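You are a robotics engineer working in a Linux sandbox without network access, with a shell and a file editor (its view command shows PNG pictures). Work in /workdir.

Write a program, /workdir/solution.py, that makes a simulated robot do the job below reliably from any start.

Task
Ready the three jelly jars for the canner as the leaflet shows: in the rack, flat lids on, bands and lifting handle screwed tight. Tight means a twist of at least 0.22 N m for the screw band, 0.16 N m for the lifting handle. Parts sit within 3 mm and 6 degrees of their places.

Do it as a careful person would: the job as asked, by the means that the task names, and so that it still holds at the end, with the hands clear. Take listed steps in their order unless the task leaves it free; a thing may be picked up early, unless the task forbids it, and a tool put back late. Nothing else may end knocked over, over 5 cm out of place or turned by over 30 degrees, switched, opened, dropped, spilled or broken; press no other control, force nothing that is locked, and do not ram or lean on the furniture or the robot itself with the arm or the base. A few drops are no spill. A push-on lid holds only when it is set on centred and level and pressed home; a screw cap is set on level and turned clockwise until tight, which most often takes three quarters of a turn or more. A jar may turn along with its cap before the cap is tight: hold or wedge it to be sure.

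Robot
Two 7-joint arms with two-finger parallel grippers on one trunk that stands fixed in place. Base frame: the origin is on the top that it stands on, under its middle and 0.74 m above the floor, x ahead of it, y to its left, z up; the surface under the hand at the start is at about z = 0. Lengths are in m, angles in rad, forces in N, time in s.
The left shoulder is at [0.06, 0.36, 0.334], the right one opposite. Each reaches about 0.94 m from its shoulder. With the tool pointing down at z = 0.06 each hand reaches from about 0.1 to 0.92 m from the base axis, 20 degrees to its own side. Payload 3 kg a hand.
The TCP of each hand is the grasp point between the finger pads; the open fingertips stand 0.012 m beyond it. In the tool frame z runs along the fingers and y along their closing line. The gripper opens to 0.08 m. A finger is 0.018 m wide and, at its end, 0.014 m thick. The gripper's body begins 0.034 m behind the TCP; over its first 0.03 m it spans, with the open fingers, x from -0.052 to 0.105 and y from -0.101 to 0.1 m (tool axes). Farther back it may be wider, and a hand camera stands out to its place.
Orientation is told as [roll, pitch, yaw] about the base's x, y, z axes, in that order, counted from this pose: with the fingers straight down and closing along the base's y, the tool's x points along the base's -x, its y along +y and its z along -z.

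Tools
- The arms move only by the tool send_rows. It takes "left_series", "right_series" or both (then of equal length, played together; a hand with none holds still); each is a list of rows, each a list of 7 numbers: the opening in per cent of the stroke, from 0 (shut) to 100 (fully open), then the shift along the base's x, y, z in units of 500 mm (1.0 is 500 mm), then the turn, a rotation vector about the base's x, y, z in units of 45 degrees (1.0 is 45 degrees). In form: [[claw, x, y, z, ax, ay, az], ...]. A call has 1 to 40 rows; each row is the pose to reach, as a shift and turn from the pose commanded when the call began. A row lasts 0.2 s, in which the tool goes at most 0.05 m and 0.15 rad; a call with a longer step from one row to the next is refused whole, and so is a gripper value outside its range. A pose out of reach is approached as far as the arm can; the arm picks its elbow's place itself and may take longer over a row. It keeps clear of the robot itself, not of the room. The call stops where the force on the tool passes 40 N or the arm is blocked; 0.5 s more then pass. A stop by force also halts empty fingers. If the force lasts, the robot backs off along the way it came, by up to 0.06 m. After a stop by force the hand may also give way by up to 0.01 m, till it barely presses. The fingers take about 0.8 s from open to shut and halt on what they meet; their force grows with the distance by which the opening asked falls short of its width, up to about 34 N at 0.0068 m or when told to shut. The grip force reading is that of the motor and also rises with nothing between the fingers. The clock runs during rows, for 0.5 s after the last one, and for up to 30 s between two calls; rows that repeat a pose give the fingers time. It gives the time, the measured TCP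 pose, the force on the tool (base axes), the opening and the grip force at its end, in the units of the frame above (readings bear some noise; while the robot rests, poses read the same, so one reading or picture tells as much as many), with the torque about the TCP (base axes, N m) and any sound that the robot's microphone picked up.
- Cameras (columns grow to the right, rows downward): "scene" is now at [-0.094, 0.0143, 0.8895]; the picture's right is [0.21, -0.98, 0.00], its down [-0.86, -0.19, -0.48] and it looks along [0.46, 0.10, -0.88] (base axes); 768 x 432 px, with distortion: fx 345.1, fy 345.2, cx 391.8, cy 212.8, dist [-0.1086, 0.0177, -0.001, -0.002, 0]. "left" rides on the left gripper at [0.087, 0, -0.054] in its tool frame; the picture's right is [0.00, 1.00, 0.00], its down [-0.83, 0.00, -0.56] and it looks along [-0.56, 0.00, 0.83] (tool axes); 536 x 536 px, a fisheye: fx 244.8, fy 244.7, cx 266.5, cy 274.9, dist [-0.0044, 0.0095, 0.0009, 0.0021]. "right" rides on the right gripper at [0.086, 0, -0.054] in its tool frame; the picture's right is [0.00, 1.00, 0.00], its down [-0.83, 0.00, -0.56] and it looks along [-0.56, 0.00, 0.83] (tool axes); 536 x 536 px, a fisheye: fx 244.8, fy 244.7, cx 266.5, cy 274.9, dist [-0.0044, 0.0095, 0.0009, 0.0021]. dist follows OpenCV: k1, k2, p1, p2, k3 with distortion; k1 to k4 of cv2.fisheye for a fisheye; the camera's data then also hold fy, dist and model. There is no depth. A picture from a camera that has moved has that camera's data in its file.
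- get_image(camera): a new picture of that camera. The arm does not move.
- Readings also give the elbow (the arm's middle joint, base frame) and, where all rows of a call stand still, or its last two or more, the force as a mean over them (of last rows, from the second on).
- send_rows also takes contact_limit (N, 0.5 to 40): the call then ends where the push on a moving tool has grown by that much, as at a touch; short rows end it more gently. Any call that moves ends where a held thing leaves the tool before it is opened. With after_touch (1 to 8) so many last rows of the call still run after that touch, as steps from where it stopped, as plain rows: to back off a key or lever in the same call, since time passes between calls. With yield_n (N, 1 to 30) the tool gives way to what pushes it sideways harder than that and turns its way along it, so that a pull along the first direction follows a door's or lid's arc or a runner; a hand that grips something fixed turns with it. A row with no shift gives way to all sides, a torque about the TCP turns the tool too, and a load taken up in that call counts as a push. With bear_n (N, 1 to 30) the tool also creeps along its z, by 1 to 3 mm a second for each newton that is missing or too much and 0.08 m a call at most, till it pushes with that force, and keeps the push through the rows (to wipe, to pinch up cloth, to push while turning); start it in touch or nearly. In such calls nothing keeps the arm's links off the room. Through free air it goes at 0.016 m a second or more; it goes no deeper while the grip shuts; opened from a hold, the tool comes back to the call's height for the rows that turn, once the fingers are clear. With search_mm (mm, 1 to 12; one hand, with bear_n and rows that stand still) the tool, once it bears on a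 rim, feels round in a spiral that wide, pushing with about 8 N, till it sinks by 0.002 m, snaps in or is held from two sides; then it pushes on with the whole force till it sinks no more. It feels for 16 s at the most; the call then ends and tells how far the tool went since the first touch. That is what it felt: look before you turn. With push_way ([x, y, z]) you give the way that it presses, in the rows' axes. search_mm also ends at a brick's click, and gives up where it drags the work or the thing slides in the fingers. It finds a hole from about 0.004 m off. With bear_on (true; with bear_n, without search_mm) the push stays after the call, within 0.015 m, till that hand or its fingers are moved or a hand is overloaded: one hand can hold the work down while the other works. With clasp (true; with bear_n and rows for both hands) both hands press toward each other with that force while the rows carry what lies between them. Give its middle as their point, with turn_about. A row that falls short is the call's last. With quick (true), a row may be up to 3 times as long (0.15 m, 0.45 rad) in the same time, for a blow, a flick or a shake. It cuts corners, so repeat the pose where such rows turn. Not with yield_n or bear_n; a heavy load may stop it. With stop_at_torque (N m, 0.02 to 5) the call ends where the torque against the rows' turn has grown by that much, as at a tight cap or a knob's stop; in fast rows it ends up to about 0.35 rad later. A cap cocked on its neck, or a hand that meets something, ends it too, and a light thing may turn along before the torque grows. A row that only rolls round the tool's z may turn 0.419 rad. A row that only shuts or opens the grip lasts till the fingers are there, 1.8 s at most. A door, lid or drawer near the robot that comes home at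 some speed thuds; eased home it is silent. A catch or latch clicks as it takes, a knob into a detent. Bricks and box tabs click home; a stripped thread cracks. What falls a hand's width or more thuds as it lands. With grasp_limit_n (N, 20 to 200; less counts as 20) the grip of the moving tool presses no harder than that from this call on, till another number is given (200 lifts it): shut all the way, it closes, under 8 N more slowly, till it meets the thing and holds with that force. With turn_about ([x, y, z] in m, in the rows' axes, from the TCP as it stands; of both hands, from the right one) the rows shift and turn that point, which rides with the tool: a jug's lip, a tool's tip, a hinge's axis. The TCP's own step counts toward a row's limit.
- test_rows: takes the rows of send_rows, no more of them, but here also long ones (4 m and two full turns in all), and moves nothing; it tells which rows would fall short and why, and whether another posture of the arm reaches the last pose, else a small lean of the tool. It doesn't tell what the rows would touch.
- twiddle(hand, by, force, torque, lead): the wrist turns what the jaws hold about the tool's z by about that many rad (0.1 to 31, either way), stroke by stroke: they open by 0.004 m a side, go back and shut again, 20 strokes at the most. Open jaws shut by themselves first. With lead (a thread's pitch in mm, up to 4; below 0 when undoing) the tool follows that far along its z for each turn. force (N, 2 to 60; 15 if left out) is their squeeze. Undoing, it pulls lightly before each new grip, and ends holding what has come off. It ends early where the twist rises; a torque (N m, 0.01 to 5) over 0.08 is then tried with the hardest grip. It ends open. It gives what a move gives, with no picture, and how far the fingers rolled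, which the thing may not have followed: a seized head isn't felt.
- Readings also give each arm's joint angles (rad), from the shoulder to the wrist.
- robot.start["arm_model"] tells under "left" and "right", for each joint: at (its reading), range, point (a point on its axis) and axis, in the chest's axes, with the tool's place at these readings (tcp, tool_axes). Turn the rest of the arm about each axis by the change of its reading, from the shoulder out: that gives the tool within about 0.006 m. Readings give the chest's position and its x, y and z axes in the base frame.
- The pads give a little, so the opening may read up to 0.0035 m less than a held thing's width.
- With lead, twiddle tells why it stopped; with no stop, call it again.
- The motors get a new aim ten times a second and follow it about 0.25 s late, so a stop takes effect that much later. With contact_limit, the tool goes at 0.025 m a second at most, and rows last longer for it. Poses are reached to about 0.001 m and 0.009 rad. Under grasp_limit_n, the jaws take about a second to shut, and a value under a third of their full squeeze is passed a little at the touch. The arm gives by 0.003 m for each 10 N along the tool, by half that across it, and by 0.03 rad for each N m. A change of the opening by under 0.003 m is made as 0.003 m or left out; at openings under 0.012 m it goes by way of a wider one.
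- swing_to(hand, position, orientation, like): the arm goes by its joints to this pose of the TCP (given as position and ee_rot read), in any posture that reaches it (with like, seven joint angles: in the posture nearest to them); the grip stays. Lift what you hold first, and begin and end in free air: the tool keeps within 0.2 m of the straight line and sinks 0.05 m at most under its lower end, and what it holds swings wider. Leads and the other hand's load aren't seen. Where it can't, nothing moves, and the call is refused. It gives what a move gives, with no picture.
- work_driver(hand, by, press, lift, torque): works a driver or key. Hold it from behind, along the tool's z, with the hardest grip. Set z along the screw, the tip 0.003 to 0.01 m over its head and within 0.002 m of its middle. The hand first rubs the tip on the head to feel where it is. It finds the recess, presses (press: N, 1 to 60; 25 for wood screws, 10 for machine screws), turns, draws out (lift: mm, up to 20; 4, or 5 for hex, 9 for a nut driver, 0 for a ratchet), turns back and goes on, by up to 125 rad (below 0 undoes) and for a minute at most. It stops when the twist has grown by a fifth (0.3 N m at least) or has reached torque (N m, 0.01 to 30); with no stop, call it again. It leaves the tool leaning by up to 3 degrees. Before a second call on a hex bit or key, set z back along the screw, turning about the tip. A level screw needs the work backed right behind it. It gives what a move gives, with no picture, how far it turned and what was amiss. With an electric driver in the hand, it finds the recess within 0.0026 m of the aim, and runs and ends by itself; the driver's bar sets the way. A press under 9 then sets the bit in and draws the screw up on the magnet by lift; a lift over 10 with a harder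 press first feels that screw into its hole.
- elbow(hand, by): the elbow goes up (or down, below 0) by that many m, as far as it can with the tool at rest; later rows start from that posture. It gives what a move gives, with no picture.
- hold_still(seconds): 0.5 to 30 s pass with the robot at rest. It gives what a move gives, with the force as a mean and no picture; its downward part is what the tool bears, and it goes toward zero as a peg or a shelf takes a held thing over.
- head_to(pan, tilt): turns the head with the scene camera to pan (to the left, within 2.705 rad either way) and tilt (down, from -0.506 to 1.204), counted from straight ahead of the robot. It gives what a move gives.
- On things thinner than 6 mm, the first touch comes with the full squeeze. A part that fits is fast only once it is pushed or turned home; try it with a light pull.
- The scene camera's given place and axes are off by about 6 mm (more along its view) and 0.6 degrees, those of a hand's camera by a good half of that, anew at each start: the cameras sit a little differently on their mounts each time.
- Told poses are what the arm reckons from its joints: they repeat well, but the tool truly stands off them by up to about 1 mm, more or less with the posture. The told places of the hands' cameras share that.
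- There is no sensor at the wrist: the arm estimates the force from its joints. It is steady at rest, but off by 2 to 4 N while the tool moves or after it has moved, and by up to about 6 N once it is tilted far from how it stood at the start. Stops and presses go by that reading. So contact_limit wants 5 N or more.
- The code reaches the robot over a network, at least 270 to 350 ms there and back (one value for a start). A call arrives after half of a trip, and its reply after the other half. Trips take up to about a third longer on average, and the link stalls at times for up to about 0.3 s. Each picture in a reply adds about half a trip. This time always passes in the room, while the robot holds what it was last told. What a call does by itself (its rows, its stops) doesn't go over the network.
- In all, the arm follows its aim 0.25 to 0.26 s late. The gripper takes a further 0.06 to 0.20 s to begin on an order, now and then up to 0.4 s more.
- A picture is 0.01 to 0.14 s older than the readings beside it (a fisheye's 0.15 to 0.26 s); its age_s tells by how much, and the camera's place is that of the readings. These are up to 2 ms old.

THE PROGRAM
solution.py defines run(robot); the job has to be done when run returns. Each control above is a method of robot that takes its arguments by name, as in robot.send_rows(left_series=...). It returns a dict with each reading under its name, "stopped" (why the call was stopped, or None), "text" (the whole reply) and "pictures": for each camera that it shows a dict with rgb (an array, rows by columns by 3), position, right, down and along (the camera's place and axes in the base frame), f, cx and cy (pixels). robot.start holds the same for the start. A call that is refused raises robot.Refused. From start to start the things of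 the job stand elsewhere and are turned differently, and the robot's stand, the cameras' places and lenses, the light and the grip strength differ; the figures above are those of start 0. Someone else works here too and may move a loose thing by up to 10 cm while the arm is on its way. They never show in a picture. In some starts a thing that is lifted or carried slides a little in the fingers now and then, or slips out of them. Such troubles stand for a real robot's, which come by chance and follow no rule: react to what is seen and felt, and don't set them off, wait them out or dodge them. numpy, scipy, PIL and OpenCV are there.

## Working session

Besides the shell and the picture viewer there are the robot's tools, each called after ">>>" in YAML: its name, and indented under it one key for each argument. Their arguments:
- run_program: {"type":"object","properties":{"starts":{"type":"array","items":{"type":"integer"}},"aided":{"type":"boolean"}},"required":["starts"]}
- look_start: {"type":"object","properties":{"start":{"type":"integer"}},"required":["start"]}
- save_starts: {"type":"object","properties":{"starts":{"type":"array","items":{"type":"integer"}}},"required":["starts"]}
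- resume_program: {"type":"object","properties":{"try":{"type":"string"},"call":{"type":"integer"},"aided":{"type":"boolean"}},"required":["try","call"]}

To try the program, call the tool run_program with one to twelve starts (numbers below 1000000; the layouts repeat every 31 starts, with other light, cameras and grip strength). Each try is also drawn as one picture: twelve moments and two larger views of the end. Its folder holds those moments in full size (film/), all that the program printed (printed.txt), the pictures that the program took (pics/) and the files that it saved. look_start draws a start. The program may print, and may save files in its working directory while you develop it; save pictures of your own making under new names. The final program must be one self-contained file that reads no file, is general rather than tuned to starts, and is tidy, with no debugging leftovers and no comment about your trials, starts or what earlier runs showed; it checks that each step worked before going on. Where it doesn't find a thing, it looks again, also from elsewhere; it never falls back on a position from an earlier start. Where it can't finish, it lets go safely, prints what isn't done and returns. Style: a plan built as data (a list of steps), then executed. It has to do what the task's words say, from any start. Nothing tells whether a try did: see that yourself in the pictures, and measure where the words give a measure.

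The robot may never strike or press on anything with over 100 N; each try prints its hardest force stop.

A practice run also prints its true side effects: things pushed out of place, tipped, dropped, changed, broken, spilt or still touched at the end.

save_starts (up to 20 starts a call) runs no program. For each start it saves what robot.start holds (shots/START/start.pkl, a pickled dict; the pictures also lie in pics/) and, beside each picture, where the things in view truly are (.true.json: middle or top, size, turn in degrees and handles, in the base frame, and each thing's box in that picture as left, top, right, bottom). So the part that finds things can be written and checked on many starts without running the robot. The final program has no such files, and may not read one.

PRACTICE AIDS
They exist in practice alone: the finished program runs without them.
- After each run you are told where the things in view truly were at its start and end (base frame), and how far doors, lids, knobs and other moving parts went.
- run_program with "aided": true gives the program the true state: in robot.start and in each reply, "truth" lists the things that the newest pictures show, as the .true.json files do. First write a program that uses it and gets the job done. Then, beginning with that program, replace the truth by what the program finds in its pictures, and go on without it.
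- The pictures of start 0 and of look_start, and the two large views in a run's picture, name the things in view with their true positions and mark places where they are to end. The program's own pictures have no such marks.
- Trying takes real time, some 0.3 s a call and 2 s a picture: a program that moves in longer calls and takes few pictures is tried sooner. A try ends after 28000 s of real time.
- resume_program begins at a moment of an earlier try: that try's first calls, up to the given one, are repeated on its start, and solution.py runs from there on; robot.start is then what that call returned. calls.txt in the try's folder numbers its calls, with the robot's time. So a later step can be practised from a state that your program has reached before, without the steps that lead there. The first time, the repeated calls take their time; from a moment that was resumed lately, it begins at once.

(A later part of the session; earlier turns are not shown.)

```bash
cd /workdir; cat dev/src/50_hand*
```

```text
# --------------------------------------------------------------------------- one arm at work

Move = namedtuple("Move", "cost hand way q opening")


def lifted(poses, points):
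    """Pose(s) raised, if need be, till the given points of the tool frame are at carrying height."""
    short = CARRY_HEIGHT - carry(poses, points)[..., 2].min(-1)
    return shifted(poses, np.maximum(short, 0.0)[..., None] * Z)


class Hand:
    """Moves one arm clear of everything known, and keeps its last readings."""

    def __init__(self, robot, side, world):
        self.robot, self.side, self.world = robot, side, world
        self.chain = Chain(robot.start["arm_model"][side], np.array(robot.start["chest position"]))
        self.other = None
        self.opening = STROKE
        self.held, self.held_width = None, 0.0
        self.grip = self.sighted_grip = None
        self.read(robot.start)
        self.rest, self.parked = self.q, False
        self.mount = inverse(self.pose) @ camera_pose(robot.start["pictures"][side])
        self.felt, self.calibrated = None, False

    def read(self, reply):
        side = self.side
        axes = Rotation.from_euler("xyz", reply[side + "_ee_rot"]).as_matrix() @ TOOL_DOWN
        self.pose = frame(reply[side + "_position"], axes)
        self.q = np.array(reply[side + "_joint angles"], float)
        self.width = reply[side + "_grip_width"]
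        self.stopped = reply["stopped"]
        log_reply(side, reply)  # dev

    def command(self, control, **arguments):
        """Calls the robot, and notices if what the hand held is gone."""
        try:
            self.read(control(**arguments))
        except self.robot.Refused as refusal:
            raise Trouble(f"the {self.side} arm refused a move: {refusal}") from refusal
        self.parked = False
        if self.held and self.width < self.held_width - 0.008:
            name, self.held = self.held.kind.name, None
            raise Trouble(f"the {name} is no longer between the fingers")

    def outline(self):
        """Points of the gripper and of what it holds, in the tool frame."""
        points = hand_points(max(self.width, self.opening))[0]
        return np.vstack([points, carry(self.grip, self.held.kind.points())]) if self.held else points

    # ---- planning

    def surroundings(self, without=()):
        return self.world.solids(without) + self.other.chain.solids(self.other.rest)

    def arm_gap(self, q, solids):
        balls, radii = self.chain.place(q)[1], self.chain.radii
        return np.minimum(clearance(balls, solids, radii), clearance(balls[..., 8:, :], self.chain.column(), radii[8:]))

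    def tightness(self, poses, opening, without=(), slack=0.0):
        """A cost for how near the gripper comes to things at each pose; infinite where it may touch them."""
        points, margins = hand_points(opening)
        points, ground = carry(poses, points), self.world.ground()
        low = clearance(points, ground, margins, 0.005) + slack
        cost = np.where(low > 0.0004, 2.0 * (1.0 - ramp(low, 0.0, 0.005)) ** 2, np.inf)
        others = self.surroundings(without)[len(ground):] + self.chain.column()
        near = clearance(points[low > 0.0004], others, margins, 0.015) + slack
        cost[low > 0.0004] += np.where(near > 0.0015, 5.0 * (1.0 - ramp(near, 0.0, 0.015)) ** 2, np.inf)
        return cost

    def rank(self, poses, costs, solids, last=None):
        """The poses in reach, best first, each with its best posture: (cost, pose index, q)."""
        index, q = self.chain.postures(poses, last)
        margin = self.chain.margin(q)
        index, q, margin = index[margin > 0.1], q[margin > 0.1], margin[margin > 0.1]
        cost = (costs[index] + 8.0 * np.maximum(0.4 - margin, 0.0) + 0.5 * np.abs(q[:, 2]) + 0.4 * np.abs(q[:, 4])
                + np.abs(q - self.q) @ (0.3, 0.3, 0.3, 0.3, 0.2, 0.2, 0.1))
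        best = np.argsort(cost)[:2500]
        index, q, gap = index[best], q[best], self.arm_gap(q[best], solids)
        cost = np.where(gap > 0.005, cost[best] + 30.0 * np.maximum(0.05 - gap, 0.0), np.inf)
        order = np.argsort(cost)
        first = order[np.sort(np.unique(index[order], return_index=True)[1])]
        return [(cost[k], index[k], q[k]) for k in first if np.isfinite(cost[k])]

    def can_follow(self, q, poses, solids):
        """Whether the arm can move the tool on through the poses without changing its posture."""
        for pose in poses:
            near = self.chain.postures(pose[None], q[6] + np.linspace(-0.4, 0.4, 41))[1]
            steps = np.linalg.norm(near - q, axis=1)
            if not len(near) or steps.min() > 0.7:
                return False
            q = near[np.argmin(steps)]
            if self.chain.margin(q) < 0.06 or self.arm_gap(q[None], solids)[0] < 0.0:
                return False
        return True

    def plan(self, goals, costs, way_of, opening, without=(), last=None):
        """The best Move that takes the tool along the way to one of the goals and off again, or None."""
        costs = costs + self.tightness(goals, opening, without)
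        best = np.argsort(costs)[:300]
        best = best[np.isfinite(costs[best])]
        if not len(best):
            return None
        ways, solids = np.stack(way_of(goals[best]), 1), self.surroundings(without)
        costs = costs[best] + 0.5 * self.tightness(ways, opening, without).max(1)
        for cost, k, q in self.rank(ways[:, 0], costs, solids, last)[:12]:
            if self.can_follow(q, ways[k, 1:], solids):
                return Move(cost, self, ways[k], q, opening)
        return None

    def way_is_clear(self, postures, solids):
        """Whether the way through the postures keeps a margin from things, or as much as its ends do."""
        q = np.vstack([np.linspace(a, b, int(np.abs(b - a).max() / 0.06) + 3) for a, b in zip(postures, postures[1:])])
        points = carry(self.chain.place(q)[0], self.outline())
        gaps = np.stack([clearance(points, solids + self.chain.column()) - 0.02, clearance(points, [TRAVEL_FLOOR]),
                         self.arm_gap(q, solids) - 0.01])
        return np.all(gaps > np.minimum(gaps[:, (0, -1)].min(1, keepdims=True), 0.0) - 0.003)

    def route(self, goal):
        """Postures that lead from here to the goal posture; None if there is no clear way."""
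        solids = self.surroundings()
        if self.way_is_clear([self.q, goal], solids):
            return [goal]
        chance = np.random.default_rng(0)
        vias = self.q + chance.uniform(0.2, 0.8, (200, 1)) * (goal - self.q)
        vias += chance.normal(size=(200, 7)) * np.linspace(0.05, 0.7, 200)[:, None]
        vias[0] = (self.q + goal) / 2.0 - (0.0, 0.08, 0.0, 0.0, 0.0, 0.0, 0.0)
        for via in vias:
            if (self.chain.margin(via) > 0.12 and self.arm_gap(via[None], solids)[0] > 0.01
                    and self.way_is_clear([self.q, via, goal], solids)):
                return [via, goal]
        return None

    # ---- moving

    def travel(self, pose, q):
        """Goes through free air to a pose in the given posture; tells whether there was a way."""
        route = self.route(q)
        log("route", self.side, pose[:3, 3], q.round(2), route and len(route))  # dev
        for leg in route or ():
            for via in np.linspace(self.q, leg, int(np.abs(leg - self.q)[:6].max() / 1.4) + 2)[1:]:
                goal = pose if np.allclose(via, q) else self.chain.place(via)[0]
                self.command(self.robot.swing_to, hand=self.side, position=goal[:3, 3].tolist(), like=via.tolist(),
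                             orientation=Rotation.from_matrix(goal[:3, :3] @ TOOL_DOWN).as_euler("xyz").tolist())
                self.expect(goal, 0.01)
        return route is not None

    def expect(self, pose, tolerance):
        shift, turn = twist(self.pose, pose)
        if self.stopped or np.linalg.norm(shift) > tolerance or np.linalg.norm(turn) > 0.06:
            raise Trouble(f"the {self.side} hand did not get where it was sent ({self.stopped or 'it fell short'})")

    def go_to_best(self, poses, costs, gap=0.02):
        """Travels to the best of the poses that is clear and in reach; tells whether there was one."""
        solids = self.surroundings()
        clear = clearance(carry(poses, self.outline()), solids + self.chain.column()) > gap
        poses = poses[clear]
        return any(self.travel(poses[k], q) for _, k, q in self.rank(poses, costs[clear], solids)[:5])

    def send(self, shifts, turns=None, **options):
        """Sends rows, given as shifts and rotation vectors from the present pose."""
        turns = np.zeros_like(shifts) if turns is None else turns
        claw = np.full((len(shifts), 1), 100.0 * self.opening / STROKE)
        rows = np.hstack([claw, shifts / ROW_SHIFT, turns / ROW_TURN])
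        self.command(self.robot.send_rows, **{self.side + "_series": rows.tolist()}, **options)

    def glide(self, pose, pace=0.03, tolerance=0.004, **options):
        """Moves the tool straight to a pose, by at most pace metres a row."""
        shift, turn = twist(self.pose, pose)
        count = min(int(max(np.linalg.norm(shift) / pace, np.linalg.norm(turn) / 0.12)) + 1, 39)
        shares = np.append(np.arange(1, count + 1) / count, 1.0)[:, None]
        self.send(shares * shift, shares * turn, **options)
        self.expect(pose, tolerance)

    def rise(self, by=0.0):
        """Goes straight up by that much, and in any case to carrying height."""
        self.glide(lifted(shifted(self.pose, by * Z), self.outline()), 0.025, 0.02)

    def roll(self, by, pace, **options):
        """Turns the upright tool clockwise (seen from above); tells how far it went."""
        before, count = self.q[6], int(abs(by) / pace) + 1
        self.send(np.zeros((count, 3)), np.outer(np.arange(1, count + 1) / count, -by * Z), **options)
        return before - self.q[6]

    def bear(self, force, gap=0.0, **options):
        """Creeps down across a gap till the tool presses with that force."""
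        self.send(np.zeros((int(gap / 0.0016) + 5, 3)), bear_n=force, push_way=[0.0, 0.0, -1.0], **options)

    def set_fingers(self, opening):
        if opening != self.opening:
            self.opening = opening
            self.send(np.zeros((2, 3)))

    def shut_on(self, kind, height):
        """Closes the fingers and checks by their opening that they hold the thing."""
        self.set_fingers(0.0)
        if not -0.006 < self.width - kind.width(height) < 0.003:
            self.set_fingers(min(self.width + 0.014, STROKE))
            raise Trouble(f"the fingers did not close on the {kind.name}")

    def let_go(self):
        """Opens a little and draws the fingers off."""
        self.held = None
        self.set_fingers(min(self.width + 0.014, STROKE))
        self.glide(backed(self.pose, 0.04), 0.02, 0.02)

    # ---- looking

    def look(self):
        picture = self.robot.get_image(camera=self.side)["pictures"][self.side]
        keep_picture(self, picture)  # dev
        return View(picture, self.pose @ self.mount, self.pose, self.width, self.felt)

    def look_from(self, target, distance, heading, lean=0.0, leeway=0.8):
        """A picture of a point, along about the given heading; none if there is no such place."""
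        headings, leans = heading + np.linspace(-leeway, leeway, 9), np.radians([-15.0, 0.0, 15.0, 30.0])
        sight = self.mount[:3, 3] + distance * self.mount[:3, 2]
        poses = frame(target) @ spin(Z, headings)[:, None] @ spin(Y, leans) @ frame(axes=TOOL_DOWN) @ frame(-sight)
        costs = 1.5 * np.abs(headings - heading)[:, None] + 4.0 * np.abs(leans - lean)
        return [self.look()] if self.go_to_best(poses.reshape(-1, 4, 4), costs.ravel()) else []

    def sight_held(self, view, grips):
        """The held thing's pose in the tool frame as the camera sees it, and how well that fits."""
        kind, axes = self.held.kind, self.pose[:3, :3].T
        tips = lambda pose: (axes[1], np.cross(axes[1], pose[:3, 2])) if kind in (LID, BAND) else (axes[1],)
        pose, score = best_fit([view], kind, self.pose @ grips, motions=lambda pose: free_motions(pose, axes, tips(pose)))
        return inverse(self.pose) @ pose, score

    def hold(self, thing, grip):
        """Notes how a thing sits in the fingers, and how it looks there."""
        self.held, self.held_width, self.grip = thing, self.width, grip
        self.sighted_grip, score = self.sight_held(self.look(), [grip])
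        log("     hold", describe(grip), "sighted", describe(self.sighted_grip), "%.2f" % score)  # dev
        check(thing.kind.name + " by touch", self.pose @ self.grip, self.pose)  # dev
        if score < 0.7 * thing.kind.least_fit:
            self.sighted_grip = grip

    def follow_slip(self, view):
        """Sees whether the held thing has slid in the fingers, and leaves it out of the view. Tells if it shows."""
        kind, down = self.held.kind, -self.pose[2, :3]
        stays = agreement([view], kind, self.pose @ self.sighted_grip)
        sighted, score = self.sight_held(view, [shifted(spin(Y, np.radians(pitch)) @ self.sighted_grip, sag * down)
                                                for pitch in (0.0, -9.0, 9.0) for sag in (0.0, 0.007)])
        log("     grip", kind.name, "was", describe(self.sighted_grip), "%.2f" % stays, "now", describe(sighted), "%.2f" % score)  # dev
        check(kind.name + " by touch", self.pose @ self.grip, self.pose)  # dev
        if score > max(stays + 0.2, 0.7 * kind.least_fit):
            slid = facing(sighted, Y) @ inverse(facing(self.sighted_grip, Y))
            self.grip, self.sighted_grip = slid @ self.grip, sighted
            check(kind.name + " after SLIP", self.pose @ self.grip, self.pose)  # dev
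        view.cover(carry(self.pose @ self.grip, kind.points()))
        return score > 0.7 * kind.least_fit

    def park(self):
        """Waits out at its own side, with the hand high."""
        if not self.parked:
            out = np.sign(self.chain.shoulder[1])
            spots = grid((0.36, 0.44), out * np.array([0.56, 0.48, 0.4, 0.32, 0.24]), (0.34,))
            poses = frame(spots, TOOL_DOWN)[:, None] @ spin(Z, np.radians([-90.0, 0.0, 90.0]))
            self.go_to_best(poses.reshape(-1, 4, 4), np.repeat(-12.0 * np.abs(spots[:, 1]), 3), gap=0.04)
            self.rest, self.parked = self.q, True
```

```bash
cd /workdir; cat dev/src/60_job*
```

```text
# --------------------------------------------------------------------------- the work

def grip_of(pitch, height):
    """The tool's pose on a thing: over its axis, leaned about the closing line."""
    return frame(np.multiply.outer(height, Z)) @ spin(Y, pitch) @ frame(axes=TOOL_DOWN)


def way_to_grasp(goals):
    """The tool's way to a grasp and up with the thing; the camera looks from the second pose."""
    above = lifted(backed(goals, 0.07), hand_points(STROKE)[0])
    return [above, backed(goals, 0.07), backed(goals, 0.04), backed(goals, 0.02), goals,
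            shifted(goals, 0.03 * Z), shifted(goals, 0.08 * Z)]


def way_to_release(points):
    """The tool's way down with a load and off again; the camera looks from the first pose."""
    return lambda goals: [lifted(shifted(goals, 0.06 * Z), points), shifted(goals, 0.03 * Z), goals,
                          backed(goals, 0.04), shifted(backed(goals, 0.04), 0.03 * Z)]


class Job:
    """The skills that the plan's steps use."""

    def __init__(self, robot):
        self.robot = robot
        self.world = World(View(robot.start["pictures"]["scene"]))
        self.hands = left, right = Hand(robot, "left", self.world), Hand(robot, "right", self.world)
        left.other, right.other = right, left
        self.hand = left
        self.overviews = []
        self.doubt = None
        self.chance, self.variety = np.random.default_rng(0), 0.0

    def use(self, hand):
        hand.other.park()
        self.hand = hand
        return hand

    def vary(self, costs):
        """After a failure, other choices get their turn."""
        return costs + self.variety * self.chance.random(np.shape(costs))

    # ---- looking round

    def calibrate(self, hand):
        """Finds how the hand's camera sits on its mount, by the holes of the empty rack."""
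        out, views = np.sign(hand.chain.shoulder[1]), []
        middle = spot_rack([View(self.robot.get_image(camera="scene")["pictures"]["scene"])])[0]
        for heading, distance, lean, aside in ((-1.8, 0.25, 0.26, 0.0), (-0.6, 0.34, 0.5, 0.07), (0.0, 0.27, 0.0, 0.0),
                                               (1.1, 0.25, 0.26, 0.0)):
            views += hand.look_from(middle + aside * out * Y, distance, self.vary(heading) * out, lean, 0.4)
        found = calibrate(views, hand.mount, middle)
        if found is None:
            raise Trouble(f"the {hand.side} camera does not see the rack's holes")
        hand.mount, self.world.rack = found
        hand.felt, hand.calibrated = np.median([view.felt for view in views], 0), True

    def overview(self, middle, distance):
        """Pictures of a point from three sides, by the hand on whose side it lies."""
        out = 1.0 if middle[1] > 0.5 * self.world.rack[1, 3] else -1.0
        hand, turn, views = self.use(self.hands[out < 0.0]), self.vary(0.0), []
        for heading in (0.0, -1.6, -3.1):
            views += hand.look_from(middle * (1.0, 1.0, 0.0), distance, out * (heading + turn), 0.15)
        if len(views) < 2:
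            raise Trouble("there is no place to look from")
        return views

    def survey(self):
        """Looks over the whole table."""
        world, views = self.world, {}
        for hand in self.hands:
            if not hand.calibrated:
                self.calibrate(self.use(hand))
            out = np.sign(hand.chain.shoulder[1])
            middle = np.array([0.35, world.rack[1, 3] + 0.23 * out, 0.0])
            views[hand] = middle, self.overview(middle, 0.4)
        self.overviews = [view for _, some in views.values() for view in some]
        if world.leaflet is None:
            world.measure_table(self.overviews)
        if not world.measure_fixtures(self.overviews):
            raise Trouble("the boards or the leaflet do not show")
        for middle, some in views.values():
            world.search(some, middle, 0.31)

    def look_again(self, middle):
        """Looks closely round a point where something went otherwise than planned."""
        views = self.overview(np.array([np.clip(middle[0], 0.2, 0.5), middle[1], 0.0]), 0.3)
        if np.linalg.norm(middle - self.world.rack[:3, 3]) < 0.25:
            self.world.review_rack(views)
        self.world.search(views, middle * (1.0, 1.0, 0.0), 0.22)

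    # ---- planning

    def plan_release(self, hand, kind, grip, seats, costs, without):
        """The best Move that brings a thing, held in that way, to one of the seats."""
        opening = kind.width(inverse(grip)[2, 3]) + 0.013
        points = np.vstack([hand_points(opening)[0], carry(grip, kind.points())])
        return hand.plan(seats @ inverse(grip), self.vary(costs), way_to_release(points), opening, without)

    def plan_placing(self, hand, thing, grip, place):
        seats = frame(self.world.seat(thing.kind, place)) @ spin(Z, circle(24))
        return self.plan_release(hand, thing.kind, grip, seats, np.zeros(len(seats)), [thing] + self.world.stack(place))

    def plan_setting_down(self, hand, thing, grip):
        """The best Move that leaves a thing on bare felt, upright if it can stand."""
        kind, (spots, room) = thing.kind, self.world.free_spots(self.overviews, [thing])
        leans = np.array([side * lean for lean in kind.rests for side in (-1.0, 1.0)])
        rests = spin(Y, np.radians(leans))
        rests = shifted(rests, -kind.lowest(rests)[:, None] * Z)
        drop = np.maximum(0.003 - carry(rests @ inverse(grip), hand_points(STROKE)[0])[..., 2].min(-1), 0.0)
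        rests, leans = shifted(rests, drop[:, None] * Z)[drop < 0.006], np.abs(leans[drop < 0.006]) - min(kind.rests)
        far = np.linalg.norm((spots - thing.middle)[:, :2], axis=1)
        spot_costs = 5.0 * far + 40.0 * (0.12 - room) + 6.0 * np.abs(spots[:, 0] - 0.36)
        spots, spot_costs = spots[np.argsort(spot_costs)[:25]], np.sort(spot_costs)[:25]
        seats = frame(spots)[:, None, None] @ spin(Z, circle(12))[:, None] @ rests
        costs = np.broadcast_to(spot_costs[:, None, None] + 0.1 * leans, seats.shape[:3])
        if not seats.size:
            return None
        return self.plan_release(hand, kind, grip, seats.reshape(-1, 4, 4), costs.ravel(), [thing])

    def plan_grasp(self, thing, place):
        """The best Move to a grasp with which the thing can go to its place or, with none given, to a free spot."""
        kind, stance = thing.kind, facing(thing.pose, np.cross(Z, thing.pose[:3, 2]))
        heights = kind.grips + (kind.spare_grips if place is None else ())
        pitches = np.arange(-180, 180, 4) if place is None else np.arange(kind.pitches[0], kind.pitches[1] + 1, 4)
        pitch, choice = grid(np.radians(pitches), np.arange(len(heights))).T
        grips = grip_of(pitch, np.take(heights, choice.astype(int)))
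        goals = (stance @ spin(Z, circle(24)))[None] @ grips[:, None]
        tilt = np.pi - tilt_of(goals)
        costs = self.vary((4.0 * np.minimum(np.abs(pitch), 0.2) + 1.5 * pitch ** 2 + 0.7 * choice)[:, None]
                          + 1.5 * tilt ** 2 + 3.0 * np.abs(goals[..., 2, 1]))
        costs[(tilt > 1.15) | (np.abs(goals[..., 2, 1]) > 0.5)] = np.inf
        costs[carry(inverse(grips), kind.points())[..., 2].min(-1) < -0.031] = np.inf
        widths = np.array([kind.width(height) for height in grips[:, 2, 3]])
        ease = costs.copy()
        for width in np.unique(widths):
            usable = np.isfinite(costs) & (widths == width)[:, None]
            ease[usable] += self.hand.tightness(goals[usable], width + 0.011, [thing])
        found = []
        for k in np.argsort(ease.min(1))[:np.isfinite(ease.min(1)).sum()]:
            if len(found) >= 4 and ease[k].min() > ease.min() + 0.5 or len(found) >= 10:
                break
            for hand in self.hands:
                onward = (self.plan_setting_down(hand, thing, inverse(grips[k])) if place is None
                          else self.plan_placing(hand, thing, inverse(grips[k]), place))
                for room, extra in ((0.02, 0.0), (0.011, 1.5)) if onward else ():
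                    move = hand.plan(goals[k], costs[k] + extra, way_to_grasp, widths[k] + room, [thing])
                    if move:
                        found.append(move._replace(cost=move.cost + onward.cost))
                        log("     option", hand.side, "pitch %.0f h %.3f open %.3f cost %.1f + %.1f" % (np.degrees(pitch[k]), grips[k, 2, 3], move.opening, move.cost, onward.cost))  # dev
        return min(found, key=lambda move: move.cost, default=None)

    # ---- taking and putting

    def approach(self, move):
        """Brings the open hand to where it sees the thing before its fingers."""
        hand = self.use(move.hand)
        hand.set_fingers(move.opening)
        if not hand.travel(move.way[0], move.q):
            raise Trouble(f"the {hand.side} arm has no clear way")
        if np.linalg.norm(twist(hand.pose, move.way[1])[0]) > 0.005:
            hand.glide(move.way[1])
        return hand

    def take(self, thing, move):
        """Grasps a thing and lifts it. Tells False if a closer look shows that the grasp has no room."""
        kind, before = thing.kind, thing.pose
        self.doubt = thing.middle
        hand = self.approach(move)
        self.world.refine(thing, hand.look())
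        goal = facing(thing.pose, before[:3, 1]) @ inverse(before) @ move.way[4]
        if not np.isfinite(hand.tightness(goal[None], move.opening, [thing], slack=0.0005)[0]):
            hand.rise()
            return False
        hand.glide(backed(goal, 0.055))
        hand.glide(goal, 0.005, contact_limit=12.0)
        grip = inverse(hand.pose) @ thing.pose
        hand.shut_on(kind, inverse(grip)[2, 3])
        hand.hold(thing, facing(along(grip[:3, 3] * (1.0, 0.0, 1.0), grip[:3, 2] * (1.0, 0.0, 1.0)), Y))
        self.world.things.remove(thing)
        hand.rise(0.03)
        return True

    def hover(self, hand, move):
        """Carries the held thing to above its goal and sees how it sits in the fingers."""
        if move is None or not hand.travel(move.way[0], move.q):
            raise Trouble(f"the {hand.side} arm has no way to put the {hand.held.kind.name} down")
        view = hand.look()
        return view if hand.follow_slip(view) else None

    def set_down(self, hand):
        """Leaves the held thing on a free spot."""
        thing = hand.held
        for _ in range(2):
            move, before = self.plan_setting_down(hand, thing, hand.grip), hand.grip
            self.hover(hand, move)
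            if np.linalg.norm(before - hand.grip) < 0.1:
                break
        goal = shifted(move.way[2], -thing.kind.lowest(move.way[2] @ hand.grip) * Z)
        self.doubt = goal[:3, 3]
        hand.glide(shifted(goal, 0.012 * Z), 0.02)
        hand.bear(6.0, 0.012)
        thing.pose = hand.pose @ hand.grip
        self.world.things.append(thing)
        hand.let_go()
        hand.rise()

    def aim(self, hand, place):
        """From above its place, the tool's pose that puts the held thing level onto it."""
        thing, world = hand.held, self.world
        for _ in range(4):
            view = self.hover(hand, self.plan_placing(hand, thing, hand.grip, place))
            if view is None:
                raise Trouble(f"the {thing.kind.name} does not show between the fingers")
            if not (world.stack(place) and world.locate_stack([view], place)):
                world.locate_rack([view])
                if world.stack(place) and not world.locate_stack([view], place):
                    raise Trouble("the jar does not show in its cup")
            now = hand.pose @ hand.grip
            goal = frame(world.seat(thing.kind, place)) @ inverse(along(now[:3, 3], now[:3, 2])) @ hand.pose
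            shift, turn = twist(hand.pose, goal)
            if (np.linalg.norm(shift[:2]) < 0.02 and np.linalg.norm(turn) < 0.2
                    and np.isfinite(hand.tightness(goal[None], hand.width + 0.012, world.stack(place), 0.001)[0])):
                return goal
        raise Trouble(f"the {thing.kind.name} cannot be lined up with its place")

    def seat(self, hand, place):
        """Lowers the held thing into its place, feeling for it if it comes to rest too high."""
        kind = hand.held.kind
        for _ in range(3):
            goal = self.aim(hand, place)
            hand.glide(shifted(goal, kind.way_in * Z), 0.015)
            hand.glide(shifted(goal, kind.way_in * Z))
            check(kind.name + " over its place", hand.pose @ hand.grip)  # dev
            hand.bear(8.0, kind.way_in)
            log("     high", hand.pose[2, 3] - goal[2, 3])  # dev
            if hand.pose[2, 3] - goal[2, 3] > 0.003:
                hand.bear(8.0, kind.way_in, search_mm=5.0 if kind is HANDLE else 3.0)
                log("     high after search", hand.pose[2, 3] - goal[2, 3])  # dev
            if -0.007 < hand.pose[2, 3] - goal[2, 3] < 0.003:
                return
            hand.rise(0.06)
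        raise Trouble(f"the {kind.name} does not go down into its place")

    def fetch(self, kind, place):
        """Picks up a thing of that kind. Gives the hand, or None if something had to be set down elsewhere first."""
        world = self.world
        if not world.loose(kind):
            self.survey()
        blockers = world.in_the_way(kind, place)
        things = sorted(world.loose(kind), key=lambda thing: self.vary(
            tilt_of(thing.pose) + np.linalg.norm(thing.middle - world.rack[:3, 3])))
        if not things:
            raise Trouble(f"no {kind.name} shows on the table")
        choices = [(thing, goal) for goal in (place, None) for thing in things]
        for thing, goal in [(thing, goal) for thing, goal in choices if thing in blockers or not blockers] + [
                (thing, None) for thing in blockers]:
            for _ in range(3):
                log("PLAN", kind.name, thing.middle, "tilt %.0f" % np.degrees(tilt_of(thing.pose)), goal)  # dev
                move = self.plan_grasp(thing, goal)
                if move is None:
                    break
                if self.take(thing, move):
                    if goal is not None:
                        return move.hand
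                    self.set_down(move.hand)
                    return None
        self.doubt = (blockers or things)[0].middle
        raise Trouble(f"there is no room to grasp a {kind.name}")

    def put(self, kind, place):
        """Step: a thing of that kind goes to its place, and is seen to sit there."""
        hand = next((hand for hand in self.hands if hand.held), None) or self.fetch(kind, place)
        if hand is None:
            return
        thing, self.doubt = hand.held, self.world.rack[:3, 3]
        self.seat(hand, place)
        thing.pose = frame((*(hand.pose @ hand.grip)[:2, 3], kind.seat))
        self.world.things.append(thing)
        hand.let_go()
        hand.rise(0.02)
        thing.place = place
        if not self.world.still_placed(thing, [hand.look()]):
            thing.place = None
            raise Trouble(f"the {kind.name} does not sit in its place")
        self.doubt = None

    # ---- screwing

    def plan_screwing(self, thing):
        """The best Move to a grasp from above, with the wrist wound back for a long stroke."""
        kind, without = thing.kind, self.world.stack(thing.place)
        goals = frame(thing.middle) @ spin(Z, circle(48)) @ grip_of(0.0, kind.grips[0])
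        opening = kind.width(kind.grips[0]) + 0.014
        moves = [hand.plan(goals, self.vary(np.zeros(len(goals))), way_to_grasp, opening, without,
                           [hand.chain.high[6] - 0.42])
                 for hand in self.hands if np.isfinite(hand.tightness(goals, opening, without)).all()]
        if not any(moves):
            raise Trouble(f"there is no room to turn the {kind.name}")
        return min(filter(None, moves), key=lambda move: move.cost)

    def stroke(self, hand, thread, turned):
        """Presses and turns as far as the wrist goes. Gives the whole turn so far, and whether the twist is reached."""
        hand.bear(thread.press)
        limits = {"bear_n": thread.press, "stop_at_torque": thread.torque}
        while hand.q[6] - hand.chain.low[6] > 0.6:
            pace = 0.2 if turned < thread.quick_turn - 0.3 else 0.07
            by = min(hand.q[6] - hand.chain.low[6] - 0.3, 39 * pace, thread.quick_turn - turned if pace > 0.1 else np.inf)
            turned += hand.roll(by, pace, **limits)
            check_turn(hand, turned)  # dev
            if hand.stopped:
                hand.bear(thread.press)
                turned += hand.roll(0.28, 0.025, **limits)
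                check_turn(hand, turned)  # dev
                if hand.stopped:
                    return turned, True
        return turned, False

    def tighten(self, kind, place):
        """Step: the band or handle is screwed down till the twist stops the hand twice."""
        world, thread, height = self.world, kind.thread, kind.grips[0]
        thing = world.placed(kind, place)
        self.doubt = thing.middle
        hand = self.approach(self.plan_screwing(thing))
        if not world.still_placed(thing, [hand.look()]):
            raise Trouble(f"the {kind.name} does not sit in its place")
        opening, turned, tight = hand.opening, 0.0, False
        while not tight and turned < thread.most_turn:
            goal = facing(frame(thing.middle + height * Z, TOOL_DOWN), hand.pose[:3, 1])
            if hand.pose[2, 3] - goal[2, 3] > 0.04:
                hand.glide(backed(goal, 0.03))
            hand.glide(goal, 0.005, contact_limit=12.0)
            hand.shut_on(kind, height)
            turned, tight = self.stroke(hand, thread, turned)
            thing.pose = frame((*hand.pose[:2, 3], max(hand.pose[2, 3] - height + 0.0005, thread.home)))
            hand.set_fingers(opening)
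            hand.send(np.outer((0.5, 1.0), 0.016 * Z))
            if not tight:
                hand.roll(hand.q[6] - hand.chain.high[6] + 0.3, 0.38)
        hand.rise(0.06)
        if not tight:
            raise Trouble(f"the {kind.name} does not come tight")
        thing.pose[2, 3] = thread.home
        if not world.still_placed(thing, [hand.look()]):
            raise Trouble(f"the {kind.name} is not screwed home")
        thing.tight, self.doubt = True, None

    # ---- carrying out the plan

    def is_done(self, step):
        thing = self.world.placed(step.kind, step.place)
        return thing is not None and (thing.tight or step.action is not Job.tighten)

    def clear_hand(self):
        """After a failure: the hand gets clear of things, and sets down what it still holds."""
        hand = self.hand
        if not hand.held:
            if hand.opening == 0.0 and hand.width > 0.008:
                hand.set_fingers(min(hand.width + 0.014, STROKE))
            if carry(hand.pose, hand.outline())[:, 2].min() < 0.14:
                hand.glide(backed(hand.pose, 0.04), 0.02, 0.03)
        hand.rise(0.01)
        if hand.held:
            self.set_down(hand)

    def next_step(self, plan):
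        """The first step that is not done, after looking at whatever is in doubt; None if all is seen to be done."""
        if self.world.leaflet is None:
            self.survey()
        if self.doubt is not None:
            self.clear_hand()
            self.look_again(self.doubt)
            self.doubt = None
        if all(map(self.is_done, plan)):
            self.world.review_rack(self.overview(self.world.rack[:3, 3], 0.3))
        return next((step for step in plan if not self.is_done(step)), None)

    def carry_out(self, plan):
        """Works through the plan. Gives the steps that are not done."""
        for hand in self.hands:
            hand.rise(max(0.37 - hand.pose[2, 3], 0.0))
            hand.rest = hand.q
        attempts = 0
        while attempts < MOST_ATTEMPTS:
            attempts += 1
            try:
                step = self.next_step(plan)
                if step is None:
                    break
                log("STEP", step.words)  # dev
                step.action(self, step.kind, step.place)
                if self.is_done(step):
                    attempts, self.variety = 0, 0.0
            except Trouble as trouble:
                print("Trying again:", trouble)
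                log("TROUBLE", trouble)  # dev
                self.variety = 0.4 * attempts
        for finish in (self.clear_hand, self.hand.park, self.hand.other.park):
            try:
                finish()
            except Trouble as trouble:
                print("While clearing the hands:", trouble)
        return [step for step in plan if not self.is_done(step)]


# --------------------------------------------------------------------------- the plan

Step = namedtuple("Step", "action kind place words")

MOST_ATTEMPTS = 7
PLAN = (
    [Step(Job.put, JAR, cup, f"jar {cup + 1} into the rack") for cup in range(3)]
    + [Step(Job.put, LID, cup, f"flat lid onto jar {cup + 1}") for cup in range(3)]
    + [step for cup in range(3) for step in (Step(Job.put, BAND, cup, f"screw band onto jar {cup + 1}"),
                                             Step(Job.tighten, BAND, cup, f"screw band of jar {cup + 1} tight"))]
    + [Step(Job.put, HANDLE, STUD, "lifting handle onto the stud"),
       Step(Job.tighten, HANDLE, STUD, "lifting handle tight")]
)


def run(robot):
    robot = Spy(robot)  # dev
    undone = Job(robot).carry_out(PLAN)
    print("Not done: " + "; ".join(step.words for step in undone) if undone else "The jars are ready for the canner.")
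```

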